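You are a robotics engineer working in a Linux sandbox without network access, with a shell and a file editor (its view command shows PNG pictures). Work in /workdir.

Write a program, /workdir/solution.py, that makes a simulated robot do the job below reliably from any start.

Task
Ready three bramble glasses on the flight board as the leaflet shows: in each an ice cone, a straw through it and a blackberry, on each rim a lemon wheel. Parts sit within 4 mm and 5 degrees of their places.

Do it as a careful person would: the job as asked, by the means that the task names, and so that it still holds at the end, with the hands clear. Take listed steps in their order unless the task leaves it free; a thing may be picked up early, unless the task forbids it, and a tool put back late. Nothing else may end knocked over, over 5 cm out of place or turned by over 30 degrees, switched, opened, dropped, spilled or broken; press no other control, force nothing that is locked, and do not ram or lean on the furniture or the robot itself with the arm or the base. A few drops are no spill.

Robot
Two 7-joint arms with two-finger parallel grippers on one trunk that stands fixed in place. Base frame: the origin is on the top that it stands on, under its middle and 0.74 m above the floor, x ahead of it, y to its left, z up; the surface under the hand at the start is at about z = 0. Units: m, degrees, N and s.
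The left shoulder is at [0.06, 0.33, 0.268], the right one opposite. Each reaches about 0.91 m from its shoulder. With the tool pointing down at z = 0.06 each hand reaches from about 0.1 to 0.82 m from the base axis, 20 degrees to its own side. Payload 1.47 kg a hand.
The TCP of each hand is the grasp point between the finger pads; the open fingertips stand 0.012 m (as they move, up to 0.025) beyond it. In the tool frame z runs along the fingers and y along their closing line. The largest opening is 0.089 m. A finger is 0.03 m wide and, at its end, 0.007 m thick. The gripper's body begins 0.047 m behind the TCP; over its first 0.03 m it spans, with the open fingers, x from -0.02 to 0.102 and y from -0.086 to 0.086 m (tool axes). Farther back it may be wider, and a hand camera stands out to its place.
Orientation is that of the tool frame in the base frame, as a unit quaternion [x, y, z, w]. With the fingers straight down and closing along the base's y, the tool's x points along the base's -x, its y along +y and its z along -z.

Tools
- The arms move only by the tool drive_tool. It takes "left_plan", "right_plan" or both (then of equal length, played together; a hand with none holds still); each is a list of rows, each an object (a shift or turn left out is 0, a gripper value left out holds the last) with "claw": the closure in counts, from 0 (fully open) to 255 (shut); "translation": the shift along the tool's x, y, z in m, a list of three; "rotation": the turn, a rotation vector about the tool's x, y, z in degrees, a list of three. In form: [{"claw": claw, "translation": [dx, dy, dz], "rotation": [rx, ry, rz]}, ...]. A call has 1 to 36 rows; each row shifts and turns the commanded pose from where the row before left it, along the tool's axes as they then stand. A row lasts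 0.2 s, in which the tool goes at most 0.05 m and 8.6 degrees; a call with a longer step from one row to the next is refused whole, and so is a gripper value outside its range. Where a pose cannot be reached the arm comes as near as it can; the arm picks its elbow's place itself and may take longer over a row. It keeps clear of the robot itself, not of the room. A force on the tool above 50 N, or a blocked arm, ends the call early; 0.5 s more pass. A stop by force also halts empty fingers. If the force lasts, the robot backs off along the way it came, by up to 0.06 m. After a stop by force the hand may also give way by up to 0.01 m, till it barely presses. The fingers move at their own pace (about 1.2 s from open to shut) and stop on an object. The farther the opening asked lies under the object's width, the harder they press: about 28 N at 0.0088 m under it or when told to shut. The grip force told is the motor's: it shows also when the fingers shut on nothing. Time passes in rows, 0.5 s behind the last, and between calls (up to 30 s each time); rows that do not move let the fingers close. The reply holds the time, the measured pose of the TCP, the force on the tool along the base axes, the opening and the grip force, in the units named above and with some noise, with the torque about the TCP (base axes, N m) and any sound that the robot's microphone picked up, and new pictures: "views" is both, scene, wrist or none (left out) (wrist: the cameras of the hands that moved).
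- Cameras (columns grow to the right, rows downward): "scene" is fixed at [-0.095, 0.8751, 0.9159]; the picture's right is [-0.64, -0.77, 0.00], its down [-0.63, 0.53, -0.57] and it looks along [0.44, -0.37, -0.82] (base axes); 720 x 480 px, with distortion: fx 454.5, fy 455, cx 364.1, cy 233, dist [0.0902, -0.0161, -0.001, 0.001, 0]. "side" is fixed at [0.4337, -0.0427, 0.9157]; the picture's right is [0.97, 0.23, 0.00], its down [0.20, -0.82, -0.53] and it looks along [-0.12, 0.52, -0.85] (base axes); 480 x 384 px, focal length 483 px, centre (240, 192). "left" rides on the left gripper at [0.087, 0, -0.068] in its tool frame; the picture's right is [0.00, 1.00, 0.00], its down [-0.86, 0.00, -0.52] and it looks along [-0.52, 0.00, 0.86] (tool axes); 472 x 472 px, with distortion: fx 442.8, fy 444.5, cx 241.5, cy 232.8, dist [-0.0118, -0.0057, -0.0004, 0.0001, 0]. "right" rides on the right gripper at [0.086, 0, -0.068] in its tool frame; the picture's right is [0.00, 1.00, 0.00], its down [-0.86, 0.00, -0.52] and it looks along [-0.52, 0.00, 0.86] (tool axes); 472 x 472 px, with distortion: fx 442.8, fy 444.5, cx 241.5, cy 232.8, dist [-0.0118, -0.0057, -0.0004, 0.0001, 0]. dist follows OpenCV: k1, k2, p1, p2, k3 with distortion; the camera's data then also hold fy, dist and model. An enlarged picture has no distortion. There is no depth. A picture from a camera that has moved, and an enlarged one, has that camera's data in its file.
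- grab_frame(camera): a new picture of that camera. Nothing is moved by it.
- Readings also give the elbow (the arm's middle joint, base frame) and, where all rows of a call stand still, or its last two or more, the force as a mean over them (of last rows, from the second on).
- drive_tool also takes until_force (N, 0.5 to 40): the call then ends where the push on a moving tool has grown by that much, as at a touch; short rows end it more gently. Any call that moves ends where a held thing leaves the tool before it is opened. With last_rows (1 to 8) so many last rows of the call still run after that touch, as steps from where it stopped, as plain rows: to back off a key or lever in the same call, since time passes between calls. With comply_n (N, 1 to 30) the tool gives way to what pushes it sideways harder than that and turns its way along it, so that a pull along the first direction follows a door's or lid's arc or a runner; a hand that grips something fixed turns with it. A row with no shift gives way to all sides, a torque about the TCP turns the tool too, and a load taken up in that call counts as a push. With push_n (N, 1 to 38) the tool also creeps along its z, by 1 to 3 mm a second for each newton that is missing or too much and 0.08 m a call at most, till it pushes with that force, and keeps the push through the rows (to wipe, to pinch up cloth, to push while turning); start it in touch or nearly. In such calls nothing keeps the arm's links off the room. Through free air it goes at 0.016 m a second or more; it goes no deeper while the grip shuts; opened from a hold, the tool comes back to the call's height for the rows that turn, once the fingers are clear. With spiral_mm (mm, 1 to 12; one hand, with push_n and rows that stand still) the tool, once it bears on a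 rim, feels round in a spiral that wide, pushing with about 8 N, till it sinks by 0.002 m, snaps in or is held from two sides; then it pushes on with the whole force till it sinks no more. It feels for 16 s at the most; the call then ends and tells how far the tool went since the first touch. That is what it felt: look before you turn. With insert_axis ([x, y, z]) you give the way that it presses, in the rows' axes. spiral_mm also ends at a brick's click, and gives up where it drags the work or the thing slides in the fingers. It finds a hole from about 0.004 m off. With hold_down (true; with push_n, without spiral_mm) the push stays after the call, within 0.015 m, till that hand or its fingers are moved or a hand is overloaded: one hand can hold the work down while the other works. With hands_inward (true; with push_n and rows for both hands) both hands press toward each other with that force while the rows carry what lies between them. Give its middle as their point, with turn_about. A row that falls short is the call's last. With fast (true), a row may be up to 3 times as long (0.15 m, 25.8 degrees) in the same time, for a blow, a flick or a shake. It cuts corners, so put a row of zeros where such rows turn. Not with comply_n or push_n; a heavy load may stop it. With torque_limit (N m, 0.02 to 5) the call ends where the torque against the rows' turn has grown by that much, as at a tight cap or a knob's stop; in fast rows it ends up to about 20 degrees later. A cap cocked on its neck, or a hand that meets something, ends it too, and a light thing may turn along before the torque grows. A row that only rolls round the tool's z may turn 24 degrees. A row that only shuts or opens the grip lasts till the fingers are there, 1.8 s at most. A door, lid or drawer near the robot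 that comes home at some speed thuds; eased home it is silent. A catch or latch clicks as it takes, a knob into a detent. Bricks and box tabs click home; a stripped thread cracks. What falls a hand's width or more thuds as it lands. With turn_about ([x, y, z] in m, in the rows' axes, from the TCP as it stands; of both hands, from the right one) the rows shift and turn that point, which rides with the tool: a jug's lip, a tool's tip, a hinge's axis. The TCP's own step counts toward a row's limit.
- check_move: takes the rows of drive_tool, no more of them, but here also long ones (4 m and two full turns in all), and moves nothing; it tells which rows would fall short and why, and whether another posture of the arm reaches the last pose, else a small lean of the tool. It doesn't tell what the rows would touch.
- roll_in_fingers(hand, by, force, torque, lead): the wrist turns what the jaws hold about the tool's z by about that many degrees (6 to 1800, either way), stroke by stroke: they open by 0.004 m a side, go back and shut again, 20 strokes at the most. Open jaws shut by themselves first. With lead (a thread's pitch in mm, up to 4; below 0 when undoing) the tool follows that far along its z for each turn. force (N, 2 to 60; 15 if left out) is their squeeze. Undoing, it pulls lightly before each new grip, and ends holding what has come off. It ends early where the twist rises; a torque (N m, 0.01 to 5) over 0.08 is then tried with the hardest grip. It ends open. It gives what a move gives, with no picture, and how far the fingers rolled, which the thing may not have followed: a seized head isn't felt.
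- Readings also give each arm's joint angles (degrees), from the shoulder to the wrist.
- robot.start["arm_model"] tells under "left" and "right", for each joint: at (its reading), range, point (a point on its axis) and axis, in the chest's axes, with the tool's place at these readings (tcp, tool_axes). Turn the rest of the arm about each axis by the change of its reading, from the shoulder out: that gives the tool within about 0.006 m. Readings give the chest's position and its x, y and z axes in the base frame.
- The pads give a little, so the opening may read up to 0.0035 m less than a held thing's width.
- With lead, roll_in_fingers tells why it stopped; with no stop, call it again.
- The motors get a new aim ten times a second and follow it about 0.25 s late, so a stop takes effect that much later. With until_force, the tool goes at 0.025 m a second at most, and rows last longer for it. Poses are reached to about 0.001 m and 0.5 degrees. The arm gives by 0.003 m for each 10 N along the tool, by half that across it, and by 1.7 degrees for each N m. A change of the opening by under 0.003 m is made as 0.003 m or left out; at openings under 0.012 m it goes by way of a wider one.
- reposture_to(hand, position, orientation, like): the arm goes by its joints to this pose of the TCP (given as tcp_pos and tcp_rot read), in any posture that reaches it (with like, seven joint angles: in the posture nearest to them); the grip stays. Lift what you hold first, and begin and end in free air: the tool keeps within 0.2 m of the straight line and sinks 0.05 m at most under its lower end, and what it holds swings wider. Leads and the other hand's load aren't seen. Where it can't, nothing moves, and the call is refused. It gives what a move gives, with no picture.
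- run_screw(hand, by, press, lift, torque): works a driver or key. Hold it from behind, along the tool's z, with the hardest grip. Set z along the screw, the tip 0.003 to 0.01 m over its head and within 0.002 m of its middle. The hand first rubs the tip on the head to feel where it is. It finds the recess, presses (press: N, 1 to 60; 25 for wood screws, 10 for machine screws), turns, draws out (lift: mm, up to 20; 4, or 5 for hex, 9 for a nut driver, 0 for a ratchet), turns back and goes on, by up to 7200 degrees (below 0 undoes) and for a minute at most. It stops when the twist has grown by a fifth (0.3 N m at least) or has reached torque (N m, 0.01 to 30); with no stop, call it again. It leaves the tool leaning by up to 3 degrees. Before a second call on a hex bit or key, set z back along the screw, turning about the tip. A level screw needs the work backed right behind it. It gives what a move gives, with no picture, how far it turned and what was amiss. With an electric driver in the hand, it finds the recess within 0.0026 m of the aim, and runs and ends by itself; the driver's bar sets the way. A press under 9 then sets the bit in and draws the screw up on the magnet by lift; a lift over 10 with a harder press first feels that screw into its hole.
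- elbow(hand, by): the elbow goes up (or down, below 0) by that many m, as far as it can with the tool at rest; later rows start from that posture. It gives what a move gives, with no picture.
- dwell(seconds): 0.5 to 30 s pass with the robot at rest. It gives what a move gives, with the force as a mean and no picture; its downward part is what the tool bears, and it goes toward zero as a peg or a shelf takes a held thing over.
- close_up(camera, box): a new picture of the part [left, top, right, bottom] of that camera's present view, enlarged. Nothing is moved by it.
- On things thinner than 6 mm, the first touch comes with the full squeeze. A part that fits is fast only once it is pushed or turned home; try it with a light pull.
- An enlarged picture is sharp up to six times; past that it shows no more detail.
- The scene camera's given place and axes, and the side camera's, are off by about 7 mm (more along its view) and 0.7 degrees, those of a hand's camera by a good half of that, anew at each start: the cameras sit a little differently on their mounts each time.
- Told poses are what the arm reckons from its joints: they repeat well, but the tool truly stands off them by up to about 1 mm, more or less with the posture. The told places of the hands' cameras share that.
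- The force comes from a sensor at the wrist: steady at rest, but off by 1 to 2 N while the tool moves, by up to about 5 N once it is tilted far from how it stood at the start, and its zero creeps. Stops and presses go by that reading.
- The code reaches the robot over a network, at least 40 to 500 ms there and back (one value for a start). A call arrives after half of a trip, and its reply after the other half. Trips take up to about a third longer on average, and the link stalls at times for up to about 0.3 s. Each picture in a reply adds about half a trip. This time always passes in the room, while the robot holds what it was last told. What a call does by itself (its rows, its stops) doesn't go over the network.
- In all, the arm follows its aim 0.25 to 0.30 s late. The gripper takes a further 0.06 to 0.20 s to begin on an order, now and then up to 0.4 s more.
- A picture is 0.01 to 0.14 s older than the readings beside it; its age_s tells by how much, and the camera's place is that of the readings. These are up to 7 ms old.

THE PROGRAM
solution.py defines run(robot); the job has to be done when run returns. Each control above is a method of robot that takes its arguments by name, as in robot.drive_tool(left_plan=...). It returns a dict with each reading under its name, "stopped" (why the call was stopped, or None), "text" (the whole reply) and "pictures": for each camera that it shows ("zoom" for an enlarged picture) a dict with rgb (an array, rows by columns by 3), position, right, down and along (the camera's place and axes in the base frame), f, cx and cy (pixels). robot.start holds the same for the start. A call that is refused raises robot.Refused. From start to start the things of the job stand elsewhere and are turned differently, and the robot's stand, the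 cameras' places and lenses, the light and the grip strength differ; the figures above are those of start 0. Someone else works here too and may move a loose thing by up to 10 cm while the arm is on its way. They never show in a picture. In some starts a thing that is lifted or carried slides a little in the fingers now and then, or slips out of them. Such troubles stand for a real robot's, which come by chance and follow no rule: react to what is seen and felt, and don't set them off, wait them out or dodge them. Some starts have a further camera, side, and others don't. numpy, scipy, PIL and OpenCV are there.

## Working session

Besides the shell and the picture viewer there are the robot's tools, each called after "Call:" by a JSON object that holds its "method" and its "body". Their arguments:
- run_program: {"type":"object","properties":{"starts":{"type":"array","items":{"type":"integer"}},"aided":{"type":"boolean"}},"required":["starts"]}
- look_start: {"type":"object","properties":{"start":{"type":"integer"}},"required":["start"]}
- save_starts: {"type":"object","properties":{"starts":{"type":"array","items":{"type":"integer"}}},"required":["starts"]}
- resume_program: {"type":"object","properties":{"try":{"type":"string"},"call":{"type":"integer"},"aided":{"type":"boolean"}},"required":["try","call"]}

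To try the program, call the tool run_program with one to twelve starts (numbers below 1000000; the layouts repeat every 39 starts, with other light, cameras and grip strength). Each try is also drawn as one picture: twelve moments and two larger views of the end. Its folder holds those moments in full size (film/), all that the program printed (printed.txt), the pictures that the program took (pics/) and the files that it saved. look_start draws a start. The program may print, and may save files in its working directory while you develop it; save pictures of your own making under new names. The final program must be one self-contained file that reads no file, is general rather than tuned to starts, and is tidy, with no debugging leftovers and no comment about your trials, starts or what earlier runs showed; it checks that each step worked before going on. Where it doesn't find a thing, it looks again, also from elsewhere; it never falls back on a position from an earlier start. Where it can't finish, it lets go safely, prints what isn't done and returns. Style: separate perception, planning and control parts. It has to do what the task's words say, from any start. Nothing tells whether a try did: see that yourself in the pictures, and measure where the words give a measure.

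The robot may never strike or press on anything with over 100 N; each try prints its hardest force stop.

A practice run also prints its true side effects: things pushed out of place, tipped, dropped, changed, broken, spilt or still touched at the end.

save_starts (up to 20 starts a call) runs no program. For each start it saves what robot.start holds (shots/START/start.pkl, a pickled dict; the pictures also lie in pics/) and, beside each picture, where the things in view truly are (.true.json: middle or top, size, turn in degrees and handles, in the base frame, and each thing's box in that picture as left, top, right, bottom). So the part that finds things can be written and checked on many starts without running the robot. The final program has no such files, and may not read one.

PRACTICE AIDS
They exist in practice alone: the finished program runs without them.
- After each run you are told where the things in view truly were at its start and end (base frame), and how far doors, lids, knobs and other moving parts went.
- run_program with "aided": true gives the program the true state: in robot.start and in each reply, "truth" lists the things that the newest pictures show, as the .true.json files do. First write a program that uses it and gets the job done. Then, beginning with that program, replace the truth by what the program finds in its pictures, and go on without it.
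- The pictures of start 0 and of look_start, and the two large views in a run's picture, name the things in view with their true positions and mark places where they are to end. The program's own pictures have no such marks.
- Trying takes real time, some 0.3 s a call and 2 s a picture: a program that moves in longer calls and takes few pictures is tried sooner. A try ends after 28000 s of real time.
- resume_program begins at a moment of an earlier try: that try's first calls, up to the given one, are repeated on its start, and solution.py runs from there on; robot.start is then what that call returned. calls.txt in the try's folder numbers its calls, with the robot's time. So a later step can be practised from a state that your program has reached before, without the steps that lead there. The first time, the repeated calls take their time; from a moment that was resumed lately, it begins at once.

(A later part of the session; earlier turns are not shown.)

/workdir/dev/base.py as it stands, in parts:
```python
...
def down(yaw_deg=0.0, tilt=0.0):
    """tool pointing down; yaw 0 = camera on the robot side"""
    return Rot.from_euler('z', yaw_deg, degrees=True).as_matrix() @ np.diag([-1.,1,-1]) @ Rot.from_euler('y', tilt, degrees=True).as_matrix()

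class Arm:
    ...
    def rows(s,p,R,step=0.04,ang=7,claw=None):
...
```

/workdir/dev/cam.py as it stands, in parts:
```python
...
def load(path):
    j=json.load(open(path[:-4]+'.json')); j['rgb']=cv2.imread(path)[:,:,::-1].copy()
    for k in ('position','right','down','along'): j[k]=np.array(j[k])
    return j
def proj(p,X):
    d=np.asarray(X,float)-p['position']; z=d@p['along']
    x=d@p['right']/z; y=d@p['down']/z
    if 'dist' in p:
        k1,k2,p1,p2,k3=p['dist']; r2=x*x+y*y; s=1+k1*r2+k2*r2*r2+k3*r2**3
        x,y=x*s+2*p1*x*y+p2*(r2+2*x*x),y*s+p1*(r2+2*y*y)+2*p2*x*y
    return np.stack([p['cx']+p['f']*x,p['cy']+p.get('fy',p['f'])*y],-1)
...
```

View /workdir/dev/v.png

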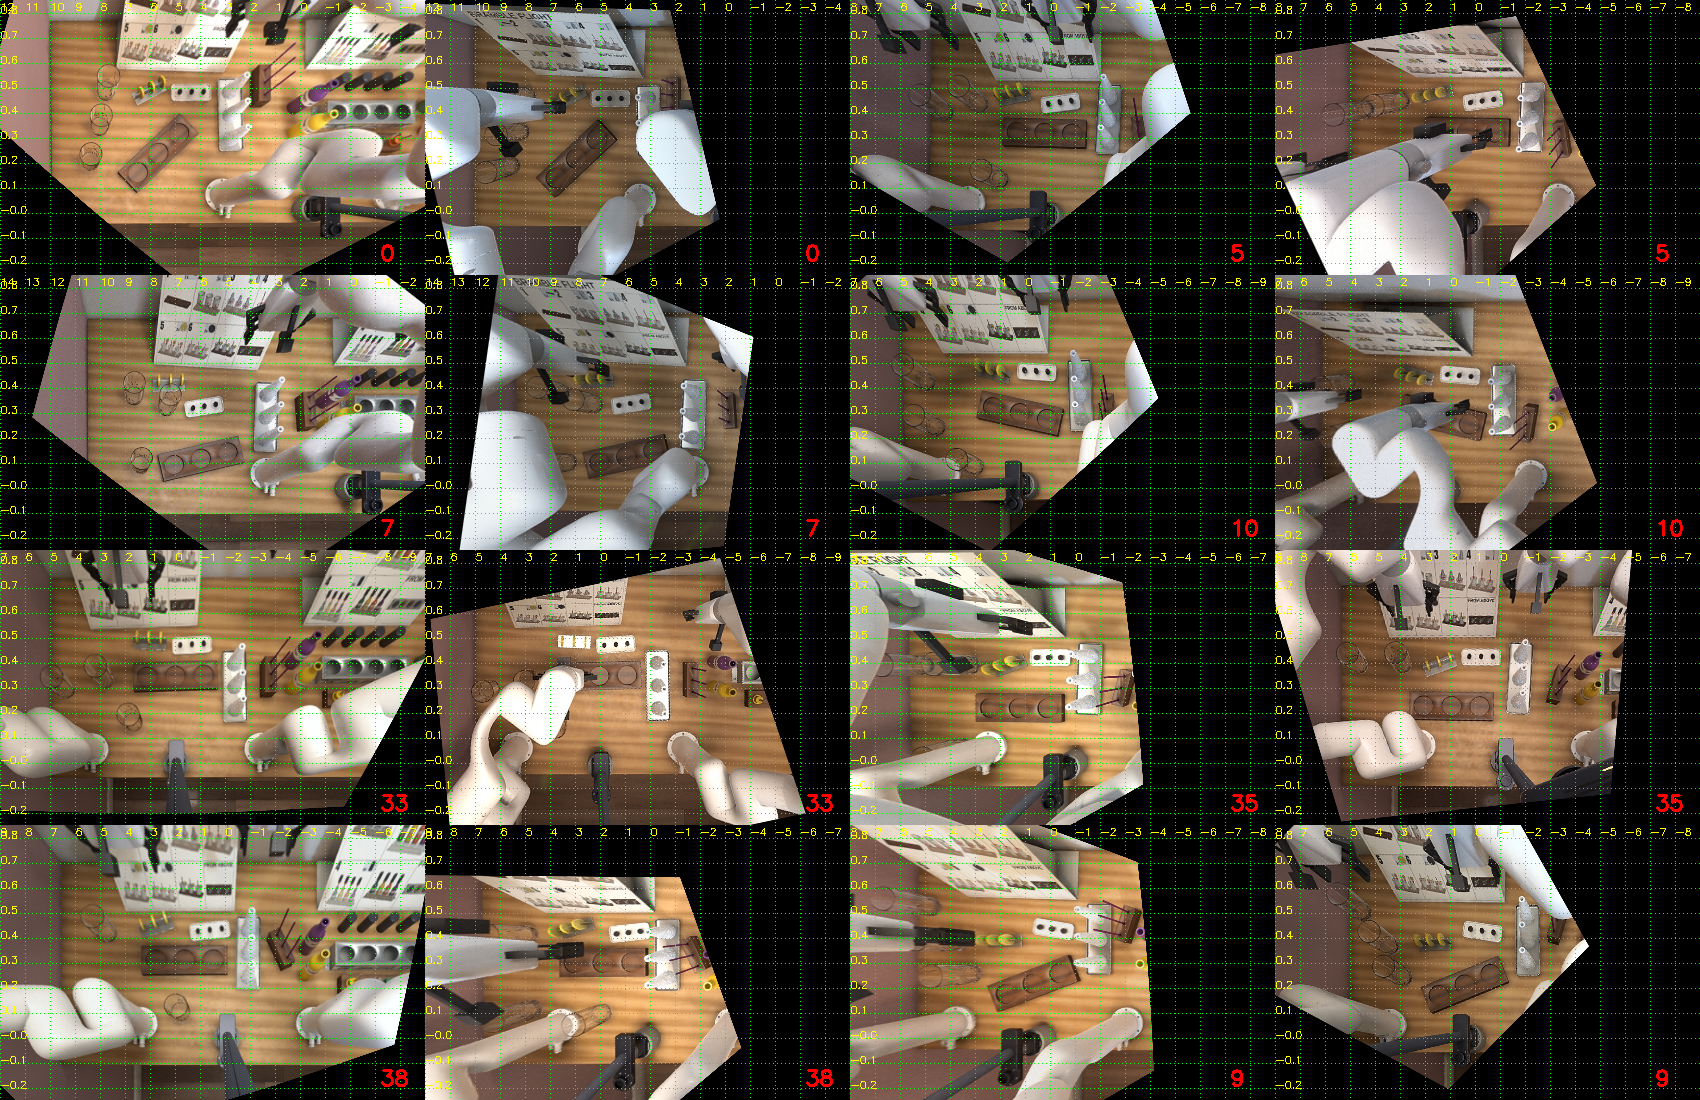

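```bash
cd /workdir; cat > dev/kin0.py <<'E'
import pickle,numpy as np
from scipy.spatial.transform import Rotation as Rot
np.set_printoptions(precision=4,suppress=True,linewidth=150)
def fk(m,q):
    R=np.eye(3);t=np.zeros(3);P=[];A=[]
    for a,p,ax,qq in zip(m['at'],m['point'],m['axis'],q):
        p=R@p+t; ax=R@ax; ax/=np.linalg.norm(ax); P.append(p);A.append(ax)
        Q=Rot.from_rotvec(ax*np.radians(qq-a)).as_matrix(); R=Q@R; t=Q@(t-p)+p
    return np.array(P),np.array(A),R@m['tcp']+t,R@np.array(m['tool_axes']).T
for s in (0,10):
    d=pickle.load(open(f'shots/{s}/start.pkl','rb'))
    for side in ('left','right')[:2 if s==0 else 1]:
        P,A,t,R=fk(d['arm_model'][side],[0]*7); print(side); print(np.hstack([P,A])); print(t,R.ravel())
for s in range(0,39,2):
    d=pickle.load(open(f'shots/{s}/start.pkl','rb'))
    print(s,d['left_joint angles'],d['left_elbow'],d['right_joint angles'],d['left_tcp_rot'])
E
python3 dev/kin0.py
```

```text
left
[[ 0.06    0.33    0.      0.      0.     -1.    ]
 [ 0.06    0.33    0.     -0.      1.      0.    ]
 [ 0.06    0.33    0.293  -0.      0.     -1.    ]
 [ 0.1125  0.33    0.293   0.      1.      0.0001]
 [ 0.0351  0.33    0.6355 -0.0001  0.0001 -1.    ]
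 [ 0.0351  0.33    0.6355  0.      1.      0.0001]
 [-0.0409  0.33    0.7324 -0.      0.0001 -1.    ]]
[-0.0409  0.33    0.8822] [-1.     -0.0001  0.      0.0001 -1.     -0.0001  0.     -0.0001  1.    ]
right
[[ 0.06   -0.33    0.      0.      0.      1.    ]
 [ 0.06   -0.33    0.     -0.      1.      0.    ]
 [ 0.0601 -0.33    0.293   0.      0.0001  1.    ]
 [ 0.1125 -0.33    0.293  -0.      1.     -0.    ]
 [ 0.0351 -0.33    0.6355  0.      0.0001  1.    ]
 [ 0.0351 -0.33    0.6355 -0.0001  1.     -0.0001]
 [-0.0409 -0.33    0.7325 -0.      0.0001  1.    ]]
[-0.041  -0.3299  0.8823] [-1.      0.0002 -0.     -0.0002 -1.      0.0001 -0.      0.0001  1.    ]
left
[[ 0.06    0.33    0.      0.      0.     -1.    ]
 [ 0.06    0.33    0.      0.      1.      0.    ]
 [ 0.06    0.33    0.293   0.0001 -0.     -1.    ]
 [ 0.1125  0.33    0.293   0.0001  1.      0.    ]
 [ 0.035   0.33    0.6355  0.0001  0.0001 -1.    ]
 [ 0.035   0.33    0.6355  0.0001  1.      0.0001]
 [-0.041   0.33    0.7325  0.0001  0.     -1.    ]]
[-0.041   0.3299  0.8823] [-1.     -0.0002 -0.0001  0.0002 -1.     -0.     -0.0001 -0.      1.    ]
0 [-54.3, -21.4, 29.9, 119.6, 10.7, 79.3, 152.0] [0.044, 0.2629, 0.5569] [44.3, 4.5, 5.0, 93.6, -0.4, 81.9, -130.6] [-0.001, 1.0, 0.0, 0.0]
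2 [39.8, -11.8, -13.2, 121.2, -2.9, 70.3, -152.2] [0.0599, 0.3449, 0.5651] [77.9, -35.9, -48.0, 129.6, -26.5, 77.5, -138.0] [0.0, 1.0, 0.0, 0.0]
4 [-86.9, -14.9, -1.6, 112.0, -0.4, 82.9, 91.6] [0.057, 0.305, 0.5649] [37.6, 14.7, 6.5, 94.5, -1.7, 70.8, -135.6] [0.0, 1.0, 0.0, 0.0]
6 [-32.9, -20.5, 8.8, 124.8, 3.1, 75.3, 154.6] [0.0191, 0.294, 0.561] [36.6, 12.5, 6.3, 93.5, -1.4, 73.9, -136.9] [0.0, 1.0, 0.001, 0.001]
8 [36.9, -23.4, -15.6, 122.4, -6.2, 80.3, -156.4] [0.013, 0.383, 0.557] [48.5, -18.8, -11.4, 115.2, -3.7, 83.4, -141.9] [0.0, 1.0, 0.0, 0.0]
10 [39.2, -12.2, -13.7, 126.0, -3.1, 65.9, -152.9] [0.0591, 0.347, 0.5649] [80.4, -32.8, -47.7, 123.5, -24.0, 80.8, -138.2] [0.0, 1.0, 0.0, 0.0]
12 [37.5, -23.1, -16.6, 127.8, -6.7, 74.6, -156.0] [0.015, 0.384, 0.5571] [83.2, -20.0, -50.4, 119.1, -15.9, 74.5, -141.1] [0.0, 1.0, 0.0, 0.0]
14 [38.8, -16.3, -15.0, 125.4, -4.3, 70.6, -154.3] [0.042, 0.3617, 0.563] [100.9, -37.3, -65.1, 119.6, -33.9, 80.2, -132.3] [0.001, 1.0, 0.0, -0.003]
16 [77.1, -38.9, -43.1, 121.0, -25.4, 89.5, -138.8] [0.0609, 0.4878, 0.5198] [37.7, -11.0, 1.5, 115.0, 0.3, 76.0, -140.8] [0.001, 1.0, 0.0, 0.0]
18 [-50.8, -33.0, 16.3, 124.1, 8.8, 87.8, 142.6] [-0.0029, 0.23, 0.541] [32.8, 11.2, 9.3, 83.5, -1.8, 85.4, -138.0] [0.0, 1.0, 0.001, 0.001]
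20 [-54.7, -32.5, 32.8, 129.0, 17.2, 79.6, 150.7] [0.0141, 0.2151, 0.539] [46.5, 6.6, 4.4, 96.0, -0.5, 77.4, -129.1] [0.0, 1.0, 0.0, 0.0]
22 [54.6, -20.3, -36.5, 126.2, -12.6, 70.7, -155.9] [0.049, 0.3989, 0.5568] [55.2, -19.9, -17.7, 124.1, -6.1, 75.0, -139.9] [0.0, 1.0, 0.0, 0.001]
24 [66.8, -34.8, -38.5, 125.5, -21.0, 83.5, -144.0] [0.038, 0.466, 0.532] [26.3, -4.0, 4.2, 113.9, 0.3, 70.1, -149.6] [0.001, 1.0, 0.0, 0.001]
26 [40.3, -10.7, -12.8, 117.9, -2.5, 72.6, -151.6] [0.0639, 0.3421, 0.5651] [61.8, -21.8, -22.7, 119.0, -8.3, 81.3, -138.2] [0.001, 1.0, 0.0, 0.0]
28 [38.6, -15.1, -14.6, 127.8, -4.0, 66.7, -153.9] [0.0471, 0.3571, 0.564] [59.2, -29.3, -22.3, 124.4, -10.9, 83.3, -139.2] [0.0, 1.0, -0.002, 0.001]
30 [26.6, -25.3, 3.2, 126.7, 1.4, 78.5, -150.8] [-0.0109, 0.362, 0.5551] [77.7, -36.3, -47.7, 129.5, -26.6, 78.1, -138.0] [0.001, 1.0, -0.001, 0.001]
32 [40.0, -11.5, -13.1, 120.0, -2.7, 71.3, -152.0] [0.0611, 0.3451, 0.5649] [76.4, -38.3, -44.6, 125.5, -26.0, 84.5, -138.7] [0.0, 1.0, 0.0, -0.001]
34 [-59.7, -23.7, 50.6, 123.9, 19.0, 72.7, 162.5] [0.0509, 0.2341, 0.5499] [27.3, -0.7, 5.5, 112.2, 0.1, 68.6, -147.3] [0.0, 1.0, 0.0, 0.0]
36 [-35.0, -20.8, 4.5, 127.8, 1.7, 72.9, 148.8] [0.017, 0.295, 0.5611] [45.2, 5.6, 4.6, 90.8, -0.3, 83.5, -130.0] [0.0, 1.0, 0.0, 0.0]
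38 [62.8, -40.2, -25.3, 126.9, -16.1, 90.5, -137.3] [0.0099, 0.476, 0.5219] [43.7, -13.6, -5.1, 113.2, -1.2, 80.3, -141.1] [0.001, 1.0, 0.0, 0.0]
```

```bash
cd /workdir; mkdir -p parts; cat > dev/kin.py <<'E'
import numpy as np
SHOULDER = {"left": np.array([0.06, 0.33, 0.268]), "right": np.array([0.06, -0.33, 0.268])}
JOINT_SIGN = {"left": np.array([-1, 1, -1, 1, -1, 1, -1.0]), "right": np.ones(7)}
JOINT_LOW = np.radians([-175, -116, -175, -3, -175, -95, -175])
JOINT_HIGH = np.radians([175, 118, 175, 181, 175, 178, 175])
UPPER_ARM = np.array([0.0525, 0.0, 0.293])
FOREARM = np.array([-0.0775, 0.0, 0.3425])
HAND = np.array([-0.076, 0.0, 0.247])
def rot_axis(a, i, j):
    a = np.asarray(a, float)
    m = np.zeros(a.shape + (3, 3))
    m[..., 3 - i - j, 3 - i - j] = 1
    m[..., i, i] = m[..., j, j] = np.cos(a)
    m[..., j, i] = np.sin(a)
    m[..., i, j] = -np.sin(a)
    return m
def rot_x(a): return rot_axis(a, 1, 2)
def rot_y(a): return rot_axis(a, 2, 0)
def rot_z(a): return rot_axis(a, 0, 1)
def wrap(a): return (a + np.pi) % (2 * np.pi) - np.pi
def link_frames(side, q):
    q = np.asarray(q) * JOINT_SIGN[side]
    axes, r = [], np.eye(3)
    for k in range(7):
        r = r @ (rot_y(q[..., k]) if k % 2 else rot_z(q[..., k] + (np.pi if k == 6 else 0)))
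        axes.append(r)
    shoulder = np.broadcast_to(SHOULDER[side], q.shape[:-1] + (3,))
    elbow = shoulder + axes[2] @ UPPER_ARM
    wrist = elbow + axes[3] @ FOREARM
    tcp = wrist + axes[5] @ HAND
    return np.stack([shoulder] * 3 + [elbow, wrist, wrist, tcp], -2), np.stack(axes, -3)
def jacobian(side,q):
    o,r=link_frames(side,q)
    ax=np.stack([r[...,k,:,1 if k%2 else 2] for k in range(7)],-2)*JOINT_SIGN[side][:,None]
    return np.concatenate([np.cross(ax,o[...,6:,:]-o),ax],-1).swapaxes(-1,-2),o[...,6,:],r[...,6,:,:]
def postures(side, pos, rot, step=np.radians(4)):
    q7 = np.arange(JOINT_LOW[6] + step, JOINT_HIGH[6], step)
    r6 = rot @ rot_z(-q7 - np.pi)
    d = pos - r6 @ HAND - SHOULDER[side]
    a, b = np.linalg.norm(UPPER_ARM), np.linalg.norm(FOREARM)
    found = []
    with np.errstate(invalid="ignore"):
        q4 = np.arccos(((d * d).sum(1) - a * a - b * b) / (2 * a * b)) + np.arctan2(UPPER_ARM[0], UPPER_ARM[2]) - np.arctan2(FOREARM[0], FOREARM[2])
        d4 = rot_y(-q4) @ UPPER_ARM + FOREARM
        d6 = np.einsum("nji,nj->ni", r6, d)
        spread = np.arccos(d4[:, 2] / np.hypot(d6[:, 0], d6[:, 2]))
        for q6 in (-np.arctan2(d6[:, 0], d6[:, 2]) + spread, -np.arctan2(d6[:, 0], d6[:, 2]) - spread):
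            d5 = np.einsum("nij,nj->ni", rot_y(q6), d6)
            q5 = np.arctan2(0, d4[:, 0]) - np.arctan2(d5[:, 1], d5[:, 0])
            r3 = r6 @ rot_y(-q6) @ rot_z(-q5) @ rot_y(-q4)
            for s in (1, -1):
                q1 = np.arctan2(s * r3[:, 1, 2], s * r3[:, 0, 2])
                q3 = np.arctan2(s * r3[:, 2, 1], -s * r3[:, 2, 0])
                q2 = s * np.arccos(np.clip(r3[:, 2, 2], -1, 1))
                found.append(np.stack([q1, q2, q3, q4, wrap(q5), wrap(q6), q7], 1))
    q = np.concatenate(found) * JOINT_SIGN[side]
    return q[((q > JOINT_LOW) & (q < JOINT_HIGH)).all(1)]
E
cat > dev/t.py <<'E'
import sys; sys.path.insert(0,'dev')
from kin import *; import pickle
from scipy.spatial.transform import Rotation as Rot
np.set_printoptions(precision=4,suppress=True,linewidth=150)
for s in (0,7,16):
    d=pickle.load(open(f'shots/{s}/start.pkl','rb'))
    for side in ('left','right'):
        o,r=link_frames(side,np.radians(d['arm_model'][side]['at']))
        Q=postures(side,o[6],r[6]); o2,r2=link_frames(side,Q)
        print((o[6]-d[side+'_tcp_pos'])*1000,len(Q),abs(o2[:,6]-o[6]).max(),abs(r2[:,6]-r[6]).max())
E
python3 dev/t.py
cat dev/base.py dev/kin.py > solution.py; cat >> solution.py <<'E'
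def rp(robot,A,p,R,q3=0):
    Q=postures(A.side,np.array(p),R,np.radians(1)); Q=Q[abs(Q[:,4])<2]; q=Q[np.argmin(abs(Q[:,2]-np.radians(q3)))]
    q0=np.array(A.last[A.side+'_joint angles']); t0=A.last['clock']
    try:
        r=robot.reposture_to(hand=A.side,position=list(p),orientation=Rot.from_matrix(R).as_quat().tolist(),like=np.degrees(q).tolist())
    except robot.Refused as e:
        print('refused',e); return
    A.last=r;A.p=np.array(p);A.R=R
    print('rp',np.degrees(q).round(1),'got',r[A.side+'_joint angles'],'dq',abs(np.degrees(q)-q0).max().round(),'dt',round(r['clock']-t0,1),np.round((r[A.side+'_tcp_pos']-A.p)*1000,1),r['stopped'])
    return r
def run(robot):
    L=Arm(robot,'left'); log=[]
    r=rp(robot,L,[0.35,0.6,0.35],down(0)); print(r['text'][:300],list(r))
    rp(robot,L,[0.35,0.6,0.35],down(0),30)
    rp(robot,L,[0.35,0.6,0.35],down(0),-30)
    rp(robot,L,[0.35,0.6,0.35],down(180))
    rp(robot,L,[0.35,0.6,0.35],down(80))
    rp(robot,L,[0.35,0.6,0.35],down(0))
    rp(robot,L,[0.1,0.8,0.35],down(180))
    rp(robot,L,[0.4,0.3,0.35],down(180))
    rng=np.random.default_rng(0)
    for k in range(8):
        a=rng.uniform(0.3,1.6); rr=rng.uniform(.22,.48)
        p=np.array([0.06+rr*np.cos(a),0.33+rr*np.sin(a),0.36]); yaw=180+np.degrees(a)+rng.uniform(-100,100)
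        if rp(robot,L,p,down(yaw),rng.uniform(-40,40)) is None: continue
        for d,dy,st in (([0,0,-.16],0,0.04),([0.04,0.03,0],0,0.01),([0,0,0],25,.04),([-0.04,-0.03,0.16],-25,.04)):
            q0=L.last['left_joint angles']; yaw+=dy
            r=robot.drive_tool(left_plan=L.rows(L.p+d,down(yaw),st)); L.p=L.p+d; L.R=down(yaw); L.last=r
            log.append((q0,r['left_joint angles']))
    pickle.dump(log,open('log.pkl','wb'))
E
```

```text
[-0.1461 -0.0181 -0.1325] 104 4.996003610813204e-16 1.1577110797800216e-15
[ 0.2522 -0.033  -0.2927] 73 6.661338147750939e-16 1.2177216700270943e-15
[-0.1732  0.14   -0.0492] 127 5.551115123125783e-16 2.1379924740327905e-15
[ 0.0134  0.0352 -0.1485] 88 5.551115123125783e-16 2.4530074152484538e-15
[-0.026   0.0245 -0.2374] 123 2.7755575615628914e-16 1.369130503414695e-15
[ 0.1428  0.1845 -0.1179] 93 4.996003610813204e-16 1.535962112705902e-15
```

Call:
{"method": "run_program", "body": {"starts": [0]}}

```text
start 0: the program ran to its end; ended at 105 s after 48 calls; force stops 0; side effects: none; picture: runs/007_start0/film.png
truly, at the start (base frame, m): flight board middle [0.223, 0.578, 0.009], turned 133.0 degrees; serving glass middle [0.193, 0.843, 0.048], turned 82.0 degrees; ice cone middle [0.28, 0.293, 0.054], turned -88.0 degrees; purple straw middle [0.425, 0.192, 0.088], turned -90.0 degrees; garnish blackberry middle [0.459, 0.494, 0.013], turned -10.0 degrees; lemon wheel middle [0.443, 0.65, 0.032], turned 27.0 degrees; serving glass middle [0.465, 0.779, 0.048], turned 56.0 degrees; ice cone middle [0.37, 0.295, 0.054], turned -18.0 degrees; purple straw middle [0.47, 0.192, 0.088], turned -90.0 degrees; garnish blackberry middle [0.459, 0.448, 0.013], turned -1.0 degrees; lemon wheel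 middle [0.464, 0.61, 0.032], turned 27.0 degrees; serving glass middle [0.328, 0.805, 0.048], turned -157.0 degrees; ice cone middle [0.46, 0.298, 0.054], turned 52.0 degrees; purple straw middle [0.515, 0.192, 0.088], turned -90.0 degrees; garnish blackberry middle [0.459, 0.402, 0.013], turned 8.0 degrees; lemon wheel middle [0.484, 0.57, 0.032], turned 27.0 degrees
truly, at the end (base frame, m): flight board middle [0.223, 0.578, 0.009], turned 133.0 degrees; serving glass middle [0.193, 0.843, 0.048], turned 82.0 degrees; ice cone middle [0.28, 0.293, 0.054], turned -88.0 degrees; purple straw middle [0.425, 0.192, 0.088], turned -90.0 degrees; garnish blackberry middle [0.459, 0.494, 0.013], turned -10.0 degrees; lemon wheel middle [0.443, 0.65, 0.032], turned 27.0 degrees; serving glass middle [0.465, 0.779, 0.048], turned 56.0 degrees; ice cone middle [0.37, 0.295, 0.054], turned -18.0 degrees; purple straw middle [0.47, 0.192, 0.088], turned -90.0 degrees; garnish blackberry middle [0.459, 0.448, 0.013], turned -1.0 degrees; lemon wheel middle [0.464, 0.61, 0.032], turned 27.0 degrees; serving glass middle [0.328, 0.805, 0.048], turned -157.0 degrees; ice cone middle [0.46, 0.298, 0.054], turned 52.0 degrees; purple straw middle [0.515, 0.192, 0.088], turned -90.0 degrees; garnish blackberry middle [0.459, 0.402, 0.013], turned 8.0 degrees; lemon wheel middle [0.484, 0.57, 0.032], turned 27.0 degrees
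36.9]
left_elbow: [0.038, 0.3091, 0.5639]
 ['stopped', 'text', 'clock', 'left_tcp_pos', 'left_tcp_rot', 'left_wrist_force', 'left_moment', 'left_opening', 'left_finger_force', 'left_joint angles', 'left_elbow', 'right_tcp_pos', 'right_tcp_rot', 'right_wrist_force', 'right_moment', 'right_opening', 'right_finger_force', 'right_joint angles', 'right_elbow', 'chest position', 'chest axes', 'pictures']
rp [-80.6 -19.   31.1 113.    9.8  83.5 128. ] got [-77.8, -18.5, 28.8, 113.1, 9.1, 83.3, 128.6] dq 37.0 dt 2.3 [ 0.3  0.4 -0.1] None
rp [  93.3  -93.9  -30.1  103.4  -75.   148.8 -157. ] got [75.8, -81.3, -44.0, 105.6, -63.7, 130.0, -165.1] dq 286.0 dt 6.5 [-0.5 -0.2 -0.5] None
rp [-43.2 -15.8   0.2 113.2   0.   82.6 -43. ] got [-43.2, -15.6, 0.1, 113.0, 0.1, 82.8, -43.0] dq 122.0 dt 3.2 [ 0.   0.6 -0.6] None
rp [ -43.2  -15.8    0.2  113.2    0.    82.6 -143. ] got [-42.2, -15.9, -0.7, 113.4, -0.2, 82.4, -142.8] dq 100.0 dt 2.7 [-0.2  0.3 -0.6] None
rp [-43.2 -15.8   0.2 113.2   0.   82.6 137. ] got [-45.7, -15.9, 2.3, 113.4, 0.7, 82.4, 136.2] dq 280.0 dt 6.3 [-0.2  0.1 -0.6] None
rp [-77.1  -1.2  -7.9  98.3  -0.2  83.  -85. ] got [-62.8, -1.3, -22.1, 98.3, -0.4, 82.8, -84.9] dq 221.0 dt 5.1 [-0.4  0.3  0. ] None
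rp [ 4.900e+00 -2.640e+01  1.000e-01  1.221e+02  0.000e+00  8.430e+01
  5.000e+00] got [4.8, -26.6, 0.3, 122.3, 0.0, 84.3, 5.2] dq 90.0 dt 2.5 [-0.9 -0.3  0.4] None
rp [  8.4 -57.4 -38.6 124.1 -32.8 104.1 -51. ] got [6.7, -56.4, -38.1, 124.3, -32.0, 103.1, -51.9] dq 56.0 dt 2.7 [ 0.7 -0.3  0.3] None
rp [127.8 -95.9  18.   91.8 103.3 161.5 -31. ] got [7.7, -18.4, -72.9, 98.6, -17.5, 87.3, 35.7] dq 136.0 dt 2.5 [-0.1  0.4  0.8] None
rp [-16.5  -3.5 -39.7  98.3  -2.3  84.5  65. ] got [-15.5, -3.7, -40.5, 98.3, -2.5, 84.3, 65.5] dq 32.0 dt 1.5 [ 0.2 -0.1  0.4] None
rp [ 34.4 -90.2 -26.  124.8 -40.7 137.7 129. ] got [0.7, -72.3, -31.5, 129.3, -33.7, 116.0, 100.9] dq 87.0 dt 2.1 [-0.4 -0.2  0.1] None
rp [  79.4 -100.8   -6.5  102.7  -74.1  173.4   48. ] got [29.9, -77.1, -43.4, 110.0, -55.9, 126.1, 18.1] dq 75.0 dt 2.4 [0.1 0.1 0.3] None
rp [-170.2 -100.9   11.6  115.8   38.5  161.5  -82. ] got [-85.6, -60.4, 32.6, 128.9, 29.0, 105.0, -6.5] dq 202.0 dt 3.1 [-0.2  0.4 -1.1] None
rp [-173.7  -81.3   38.2  115.6   52.3  129.4   35. ] got [-151.7, -63.3, 44.1, 118.6, 41.4, 110.6, 51.4] dq 89.0 dt 2.1 [-0.   0.2  0. ] None
rp [  91.5 -100.2   -8.4  100.7  -87.   171.7  112. ] got [23.2, -51.2, -55.1, 108.9, -40.9, 102.7, 76.4] dq 242.0 dt 4.4 [0.3 0.4 0.2] None
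```

```bash
cd /workdir; cat > dev/t.py <<'E'
import sys; sys.path.insert(0,'dev')
from kin import *; import pickle
from scipy.spatial.transform import Rotation as Rot
np.set_printoptions(precision=1,suppress=True,linewidth=150)
log=pickle.load(open('runs/007_start0/log.pkl','rb'))
def track(q,p1,R1,W=np.ones(7),n=30):
    J,p0,R0=jacobian('left',q); rv=Rot.from_matrix(R1@R0.T).as_rotvec()
    for t in list(np.linspace(0,1,n)[1:])+[1,1]:
        J,p,R=jacobian('left',q)
        e=np.r_[p0+(p1-p0)*t-p,Rot.from_matrix(Rot.from_rotvec(rv*t).as_matrix()@R0@R.T).as_rotvec()]
        q=q+W*(np.linalg.pinv(J*W)@e)
    return q
for i,(a,b) in enumerate(log):
    a,b=np.radians(a),np.radians(b); J,p,R=jacobian('left',b)
    q=track(a,p,R)
    if i%4 in (0,2) or i<8: print(i%4,np.degrees(a),np.degrees(b-a),'err',np.degrees(b-q))
E
python3 dev/t.py
```

```text
0 [  6.7 -56.4 -38.1 124.3 -32.  103.1 -51.9] [ -5.   -6.6 -14.1  24.6 -13.2 -19.3   2.4] err [-0.5  0.6  0.2  0.1  0.4 -0.5 -0.4]
1 [  1.7 -63.  -52.2 148.9 -45.2  83.8 -49.5] [ 9.9  8.  -6.5 -7.1 -0.4 -4.6  1.7] err [ 0.3 -0.4 -0.1 -0.  -0.3  0.3  0.3]
2 [ 11.6 -55.  -58.7 141.8 -45.6  79.2 -47.8] [-3.8  4.8  1.5  0.5  3.7 -3.7 21.4] err [ 0.2 -0.2 -0.1 -0.  -0.1  0.1  0.1]
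3 [  7.8 -50.2 -57.2 142.3 -41.9  75.5 -26.4] [  0.7  -7.5  18.6 -18.2   8.9  28.7 -24.5] err [-0.5  0.3  0.1  0.   0.2 -0.3 -0.3]
0 [  7.7 -18.4 -72.9  98.6 -17.5  87.3  35.7] [  6.2  -0.1 -13.1  22.8  -3.5 -25.4   1.8] err [ 0.  -0.1  0.  -0.  -0.1  0.   0.1]
1 [ 13.9 -18.5 -86.  121.4 -21.   61.9  37.5] [ 23.7  -4.  -18.   -9.   -3.2   2.3   5.3] err [ 0.2  0.3 -0.3  0.   0.3 -0.1 -0.2]
2 [  37.6  -22.5 -104.   112.4  -24.2   64.2   42.8] [ 2.9  4.  -4.4  0.5  4.5 -1.5 21.8] err [-0.1 -0.1  0.2 -0.  -0.1  0.   0.1]
3 [  40.5  -18.5 -108.4  112.9  -19.7   62.7   64.6] [-35.4   1.5  36.9 -13.8   3.6  23.7 -30.2] err [-0.4  0.4  0.2  0.   0.4 -0.1 -0.3]
0 [-15.5  -3.7 -40.5  98.3  -2.5  84.3  65.5] [ -1.3   4.3  -0.5  22.8   2.9 -26.   -2.4] err [-0.6 -0.   0.6  0.  -0.  -0.   0. ]
2 [-18.3  11.5 -39.8 110.6   8.4  60.6  59.3] [ 2.4  0.4 -2.6  0.   0.6  0.1 24.2] err [-0.1 -0.   0.1  0.  -0.  -0.   0. ]
0 [  0.7 -72.3 -31.5 129.3 -33.7 116.  100.9] [ -7.6 -16.1 -16.1  26.2 -16.1 -11.2   0.7] err [ 0. -0. -0. -0. -0.  0.  0.]
2 [  2.1 -80.4 -52.3 150.5 -52.2  98.8 105.8] [-4.1  5.   0.6  0.6  2.6 -4.6 21.7] err [-0.  0.  0.  0.  0. -0. -0.]
0 [ 29.9 -77.1 -43.4 110.  -55.9 126.1  18.1] [ -8.9 -18.2 -14.2  23.1 -14.5  -9.2   0.6] err [-0.4  0.5 -0.2  0.   0.3 -0.6 -0.2]
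2 [ 29.3 -91.6 -60.6 126.6 -72.6 114.3  20.6] [-1.4  2.2 -0.9  0.2  1.1 -2.2 24.3] err [ 0.2 -0.3  0.1 -0.  -0.2  0.3  0.1]
0 [-85.6 -60.4  32.6 128.9  29.  105.   -6.5] [  5.4  -8.4  14.1  25.4  13.8 -17.9  -1.8] err [ 0.1  0.1 -0.   0.  -0.  -0.1  0. ]
2 [-88.7 -59.4  53.4 147.3  44.2  81.4  -9.2] [-3.8 -4.7  1.4 -0.5  3.2  3.8 21.8] err [ 0.3  0.4 -0.1  0.  -0.2 -0.3  0.3]
0 [-151.7  -63.3   44.1  118.6   41.4  110.6   51.4] [  5.6 -11.9  15.1  23.6  15.  -14.5  -3.2] err [-0.2 -0.2 -0.  -0.   0.1  0.2 -0.1]
2 [-150.   -72.9   64.3  134.    59.7   95.5   52.9] [-1.8 -3.7 -0.8 -0.1  2.1  3.3 23.5] err [ 0.2  0.4  0.1  0.  -0.2 -0.4  0.2]
0 [ 23.2 -51.2 -55.1 108.9 -40.9 102.7  76.4] [ -3.3  -8.5 -13.2  22.3 -12.7 -17.9   4.9] err [ 0.1 -0.1  0.  -0.  -0.1  0.1  0.1]
2 [ 30.7 -55.1 -75.2 122.9 -53.1  82.4  81.7] [-1.7  4.8 -0.8  0.6  3.4 -3.6 22.9] err [ 0.1 -0.3  0.1 -0.  -0.2  0.2  0.2]
```

```bash
cd /workdir; cat > dev/carve.py <<'E'
import sys; sys.path.insert(0,'dev')
from kin import *; from cam import *; import pickle
views=[]
for s in range(39):
    d=pickle.load(open(f'shots/{s}/start.pkl','rb'))
    for c in ('scene','side'):
        p=d['pictures'][c]; hsv=cv2.cvtColor(cv2.GaussianBlur(p['rgb'],(0,0),1),cv2.COLOR_RGB2HSV)
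        free=((hsv[...,1]>75)&((hsv[...,0]<25)|(hsv[...,0]>160))&(hsv[...,2]>40)).astype(np.uint8)
        views.append((p,free,{k:link_frames(k,np.radians(d[k+'_joint angles'])) for k in ('left','right')}))
res=.005
boxes={0:((-.12,.12),(-.14,.14),(-.27,.1)),1:((-.12,.12),(-.14,.14),(-.1,.22)),2:((-.1,.14),(-.14,.14),(.12,.38)),3:((-.16,.1),(-.14,.14),(-.08,.22)),4:((-.12,.12),(-.14,.14),(-.2,.08)),5:((-.14,.1),(-.14,.14),(-.08,.13)),6:((-.12,.14),(-.14,.14),(-.2,.04))}
rows=[]
for side in ('left','right'):
  col=[]
  for k,b in boxes.items():
    g=np.stack(np.meshgrid(*[np.arange(lo,hi,res) for lo,hi in b],indexing='ij'),-1); sh=g.shape[:3]; g=g.reshape(-1,3)
    n=np.zeros(len(g)); m=np.zeros(len(g))
    for p,free,F in views:
        o,r=F[side]; X=o[k]+g@r[k].T; dd=X-p['position']; u=np.round(proj(p,X)).astype(int)
        ok=(dd@p['along']>0.6*np.linalg.norm(dd,axis=1))&(u[:,0]>=0)&(u[:,1]>=0)&(u[:,0]<free.shape[1])&(u[:,1]<free.shape[0])
        n[ok]+=1; m[ok]+=free[u[ok,1],u[ok,0]]
    occ=(1-np.clip(m/np.maximum(n,1)/0.25,0,1))*(n>4); occ=occ.reshape(sh)
    t=[]
    for ax in (1,0):
        im=cv2.resize((occ.max(ax).T[::-1]*255).astype(np.uint8),None,fx=3,fy=3,interpolation=0); im=cv2.cvtColor(im,8)
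        lo=b[1-ax][0]; hi=b[2][1]
        for v in np.arange(-.4,.4,.05):
            j=int((v-lo)/res*3+1.5); i=int((hi-v)/res*3-1.5); c=(0,0,255) if abs(v)<.01 else (0,200,0)
            if 0<=j<im.shape[1]: im[::2,j]=c
            if 0<=i<im.shape[0]: im[i,::2]=c
        z=np.zeros((230,175,3),np.uint8); z[:im.shape[0],:im.shape[1]]=im; t.append(z)
    col.append(np.vstack(t))
  rows.append(np.hstack(col))
cv2.imwrite('dev/v.png',np.vstack(rows))
E
time python3 dev/carve.py
```

```text
/workdir/dev/carve.py:19: RuntimeWarning: invalid value encountered in cast
  o,r=F[side]; X=o[k]+g@r[k].T; dd=X-p['position']; u=np.round(proj(p,X)).astype(int)

real	0m9.850s
user	0m18.432s
sys	0m0.950s
```

View /workdir/dev/v.png

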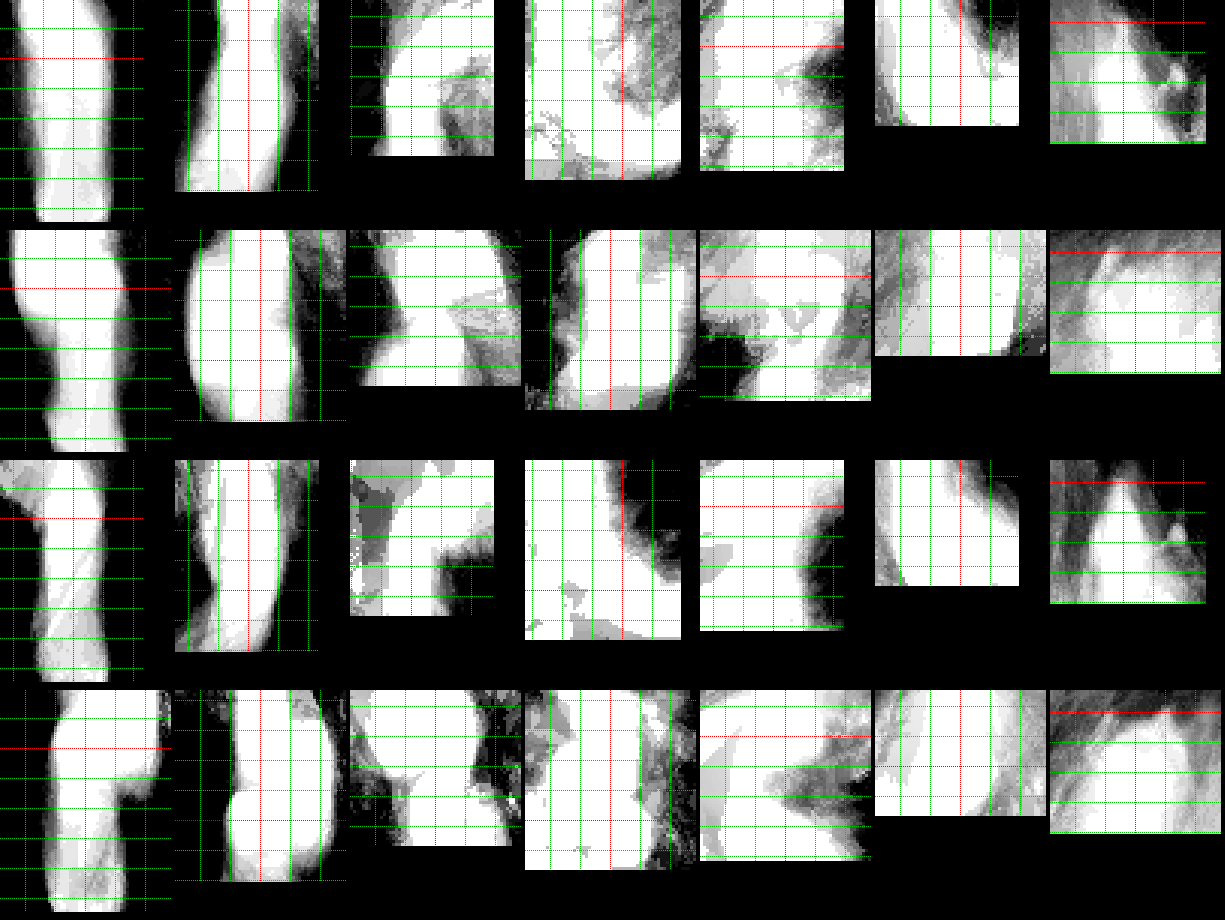

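```bash
cd /workdir; cat > dev/ov.py <<'E'
import sys; sys.path.insert(0,'dev')
from kin import *; from cam import *; import pickle
CAPS=[(0,(0,0,-.22),(0,0,0),.052),
(1,(0,.068,0),(0,.068,.12),.055),(1,(0,0,.15),(0,0,.2),.05),
(2,(0,0,.2),(.0525,0,.293),.052),
(3,(0,-.068,0),(-.0775,-.06,.11),.05),(3,(-.0775,0,.13),(-.0775,0,.19),.045),
(4,(0,.03,-.13),(0,.065,-.07),.035),(4,(0,.065,-.07),(0,.065,0),.038),
(5,(0,0,0),(-.076,0,0),.042),(5,(-.076,0,0),(-.076,0,.11),.04),
(6,(0,.025,-.1),(0,-.025,-.1),.036),(6,(0,.06,-.06),(0,-.06,-.06),.024),(6,(.087,0,-.068),(.03,0,-.11),.02),(6,(-.04,0,-.12),(-.04,0,-.1),.022)]
ims=[]
for s,c in ((2,'scene'),(1,'scene'),(13,'scene'),(14,'scene'),(25,'scene'),(11,'scene')):
    d=pickle.load(open(f'shots/{s}/start.pkl','rb')); p=d['pictures'][c]; im=p['rgb'][:,:,::-1].copy()
    for side in ('left','right'):
        o,r=link_frames(side,np.radians(d[side+'_joint angles'])); m=np.array([1,-1 if side=='left' else 1,1])
        for k,a,b,rad in CAPS:
            mk=np.zeros(im.shape[:2],np.uint8)
            for t in np.linspace(0,1,10):
                X=o[k]+r[k]@((np.array(a)*(1-t)+np.array(b)*t)*m); v=X-p['position']
                if v@p['along']<0.65*np.linalg.norm(v): continue
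                e1=np.cross(v,[0,0,1]);e1/=np.linalg.norm(e1);e2=np.cross(v,e1);e2/=np.linalg.norm(e2);an=np.linspace(0,6.28,30)[:,None]
                cv2.fillPoly(mk,[proj(p,X+rad*(np.cos(an)*e1+np.sin(an)*e2)).astype(np.int32)],1)
            cv2.drawContours(im,cv2.findContours(mk,0,1)[0],-1,[(0,0,255),(0,200,0),(255,0,0),(0,200,255),(255,0,255),(200,200,0),(0,120,255)][k],1)
    ims.append(im)
cv2.imwrite('dev/v.jpg',np.vstack([np.hstack(ims[:2]),np.hstack(ims[2:4])]))
E
python3 dev/ov.py
```

```text
(no output)
```

View /workdir/dev/v.jpg

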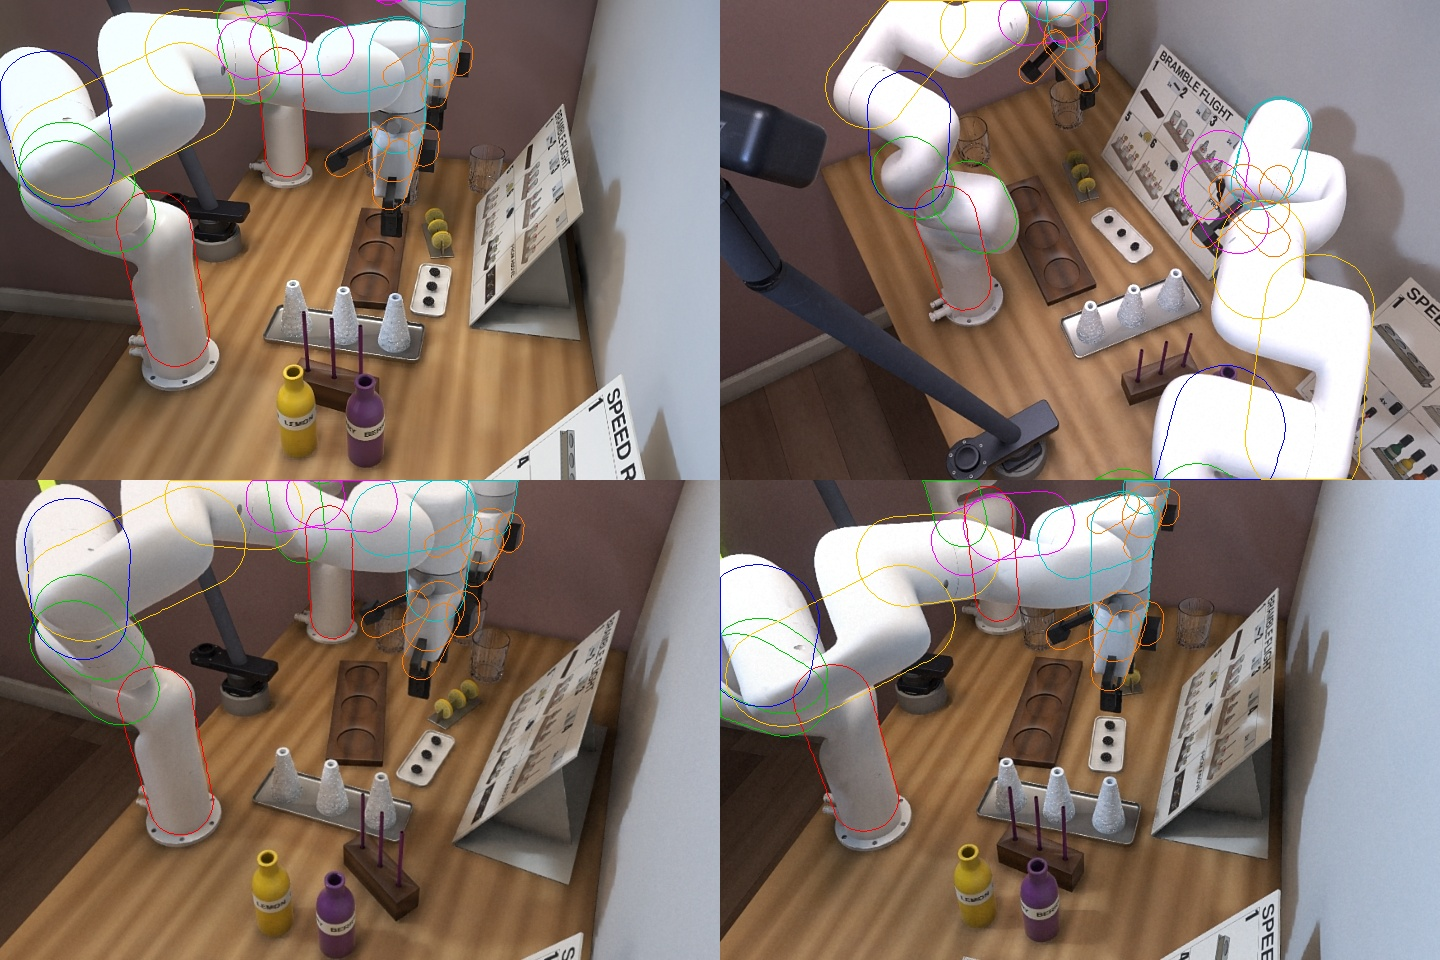

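```bash
cd /workdir; cat dev/base.py dev/kin.py > solution.py; cat >> solution.py <<'E'
def run(robot):
    L=Arm(robot,'left'); log=[]
    rng=np.random.default_rng(1)
    for a,rr,dy,q3 in ((.6,.3,0,0),(.6,.3,70,0),(.6,.3,-70,0),(.6,.3,140,0),(.6,.3,-140,0),(.6,.3,0,40),(.6,.3,0,-40),(.6,.3,90,45),(.6,.3,-90,45),(.6,.3,90,-45),(.6,.3,-90,-45),(.6,.25,0,70),(.6,.25,0,-70),(.1,.33,0,0)):
        p=np.array([0.06+rr*np.cos(a),0.33+rr*np.sin(a),0.3]); R=down(180+np.degrees(a)+dy)
        Q=postures('left',p,R,np.radians(1)); Q=Q[(abs(Q[:,4])<2)&(Q[:,1]<0)&(Q[:,1]>-1.4)]; q=Q[np.argmin(abs(Q[:,2]-np.radians(q3)))]
        try: r=robot.reposture_to(hand='left',position=list(p),orientation=Rot.from_matrix(R).as_quat().tolist(),like=np.degrees(q).tolist())
        except robot.Refused as e: continue
        L.p,L.R=p,R
        for k in range(70):
            if a>.5:
                b=a+rng.uniform(-.6,.6); r2=rng.uniform(0.0,.12); p2=np.array([.06+r2*np.cos(b),.33+r2*np.sin(b),rng.uniform(-0.05,.33)])
                tv=np.array([-np.sin(b),np.cos(b),0])*rng.uniform(-10,50)*(k%2)+np.r_[rng.normal(0,10,2)*(k%3==0),0]
                R2=Rot.from_rotvec(tv,degrees=True).as_matrix()@rot_z(rng.uniform(-.5,.5))@R
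                if k>=60: p2=p+rng.normal(0,.05,3); R2=Rot.from_rotvec(np.array([-np.sin(b),np.cos(b),0])*rng.uniform(-140,-100),degrees=True).as_matrix()@R
            else:
                p2=np.array([rng.uniform(-.1,.05),rng.uniform(-.05,.08),rng.uniform(0.03,.4)]); R2=rot_z(rng.uniform(-2.5,1))@R
            rv=Rot.from_matrix(R.T@R2).as_rotvec(degrees=True); rows=[]; Rc=R
            for i in range(36):
                rows.append({'translation':(Rc.T@(p2-p)/36).tolist(),'rotation':(rv/36).tolist()}); Rc=Rc@Rot.from_rotvec(rv/36,degrees=True).as_matrix()
            log.append((r['left_joint angles'],p2,R2,robot.check_move(left_plan=rows)['text']))
    pickle.dump(log,open('log.pkl','wb'))
E
```

```text
(no output)
```

Call:
{"method": "run_program", "body": {"starts": [0]}}

```text
start 0: the program ran to its end; ended at 106 s after 994 calls; force stops 0; side effects: none; picture: runs/008_start0/film.png
truly, at the start (base frame, m): flight board middle [0.223, 0.578, 0.009], turned 133.0 degrees; serving glass middle [0.193, 0.843, 0.048], turned 82.0 degrees; ice cone middle [0.28, 0.293, 0.054], turned -88.0 degrees; purple straw middle [0.425, 0.192, 0.088], turned -90.0 degrees; garnish blackberry middle [0.459, 0.494, 0.013], turned -10.0 degrees; lemon wheel middle [0.443, 0.65, 0.032], turned 27.0 degrees; serving glass middle [0.465, 0.779, 0.048], turned 56.0 degrees; ice cone middle [0.37, 0.295, 0.054], turned -18.0 degrees; purple straw middle [0.47, 0.192, 0.088], turned -90.0 degrees; garnish blackberry middle [0.459, 0.448, 0.013], turned -1.0 degrees; lemon wheel middle [0.464, 0.61, 0.032], turned 27.0 degrees; serving glass middle [0.328, 0.805, 0.048], turned -157.0 degrees; ice cone middle [0.46, 0.298, 0.054], turned 52.0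 degrees; purple straw middle [0.515, 0.192, 0.088], turned -90.0 degrees; garnish blackberry middle [0.459, 0.402, 0.013], turned 8.0 degrees; lemon wheel middle [0.484, 0.57, 0.032], turned 27.0 degrees
truly, at the end (base frame, m): flight board middle [0.223, 0.578, 0.009], turned 133.0 degrees; serving glass middle [0.193, 0.843, 0.048], turned 82.0 degrees; ice cone middle [0.28, 0.293, 0.054], turned -88.0 degrees; purple straw middle [0.425, 0.192, 0.088], turned -90.0 degrees; garnish blackberry middle [0.459, 0.494, 0.013], turned -10.0 degrees; lemon wheel middle [0.443, 0.65, 0.032], turned 27.0 degrees; serving glass middle [0.465, 0.779, 0.048], turned 56.0 degrees; ice cone middle [0.37, 0.295, 0.054], turned -18.0 degrees; purple straw middle [0.47, 0.192, 0.088], turned -90.0 degrees; garnish blackberry middle [0.459, 0.448, 0.013], turned -1.0 degrees; lemon wheel middle [0.464, 0.61, 0.032], turned 27.0 degrees; serving glass middle [0.328, 0.805, 0.048], turned -157.0 degrees; ice cone middle [0.46, 0.298, 0.054], turned 52.0 degrees; purple straw middle [0.515, 0.192, 0.088], turned -90.0 degrees; garnish blackberry middle [0.459, 0.402, 0.013], turned 8.0 degrees; lemon wheel middle [0.484, 0.57, 0.032], turned 27.0 degrees
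```

```bash
cd /workdir; python3 -c "
import pickle,re,collections
log=pickle.load(open('runs/008_start0/log.pkl','rb'))
print(len(log),collections.Counter(re.sub(r'[-\d.]+(, )?','',(re.search(r'\(row \d+: ([^;]*)',l[3]) or re.match('(.*)',l[3])).group(1)) for l in log))
print(log[5][3])"
```

```text
980 Counter({"the arm would meet the robot's body": 707, 'joint  at its end ( is at the shoulder)': 156, 'every row is in reach': 117})
left hand would fall short: row 24, 25, 26, 27, 28, 29, 30, 31, 32, 33, 34, 35, 36 (row 24: the arm would meet the robot's body; short by 0.003 m and 0.0 degrees; no clear posture reaches the last pose from here)
```

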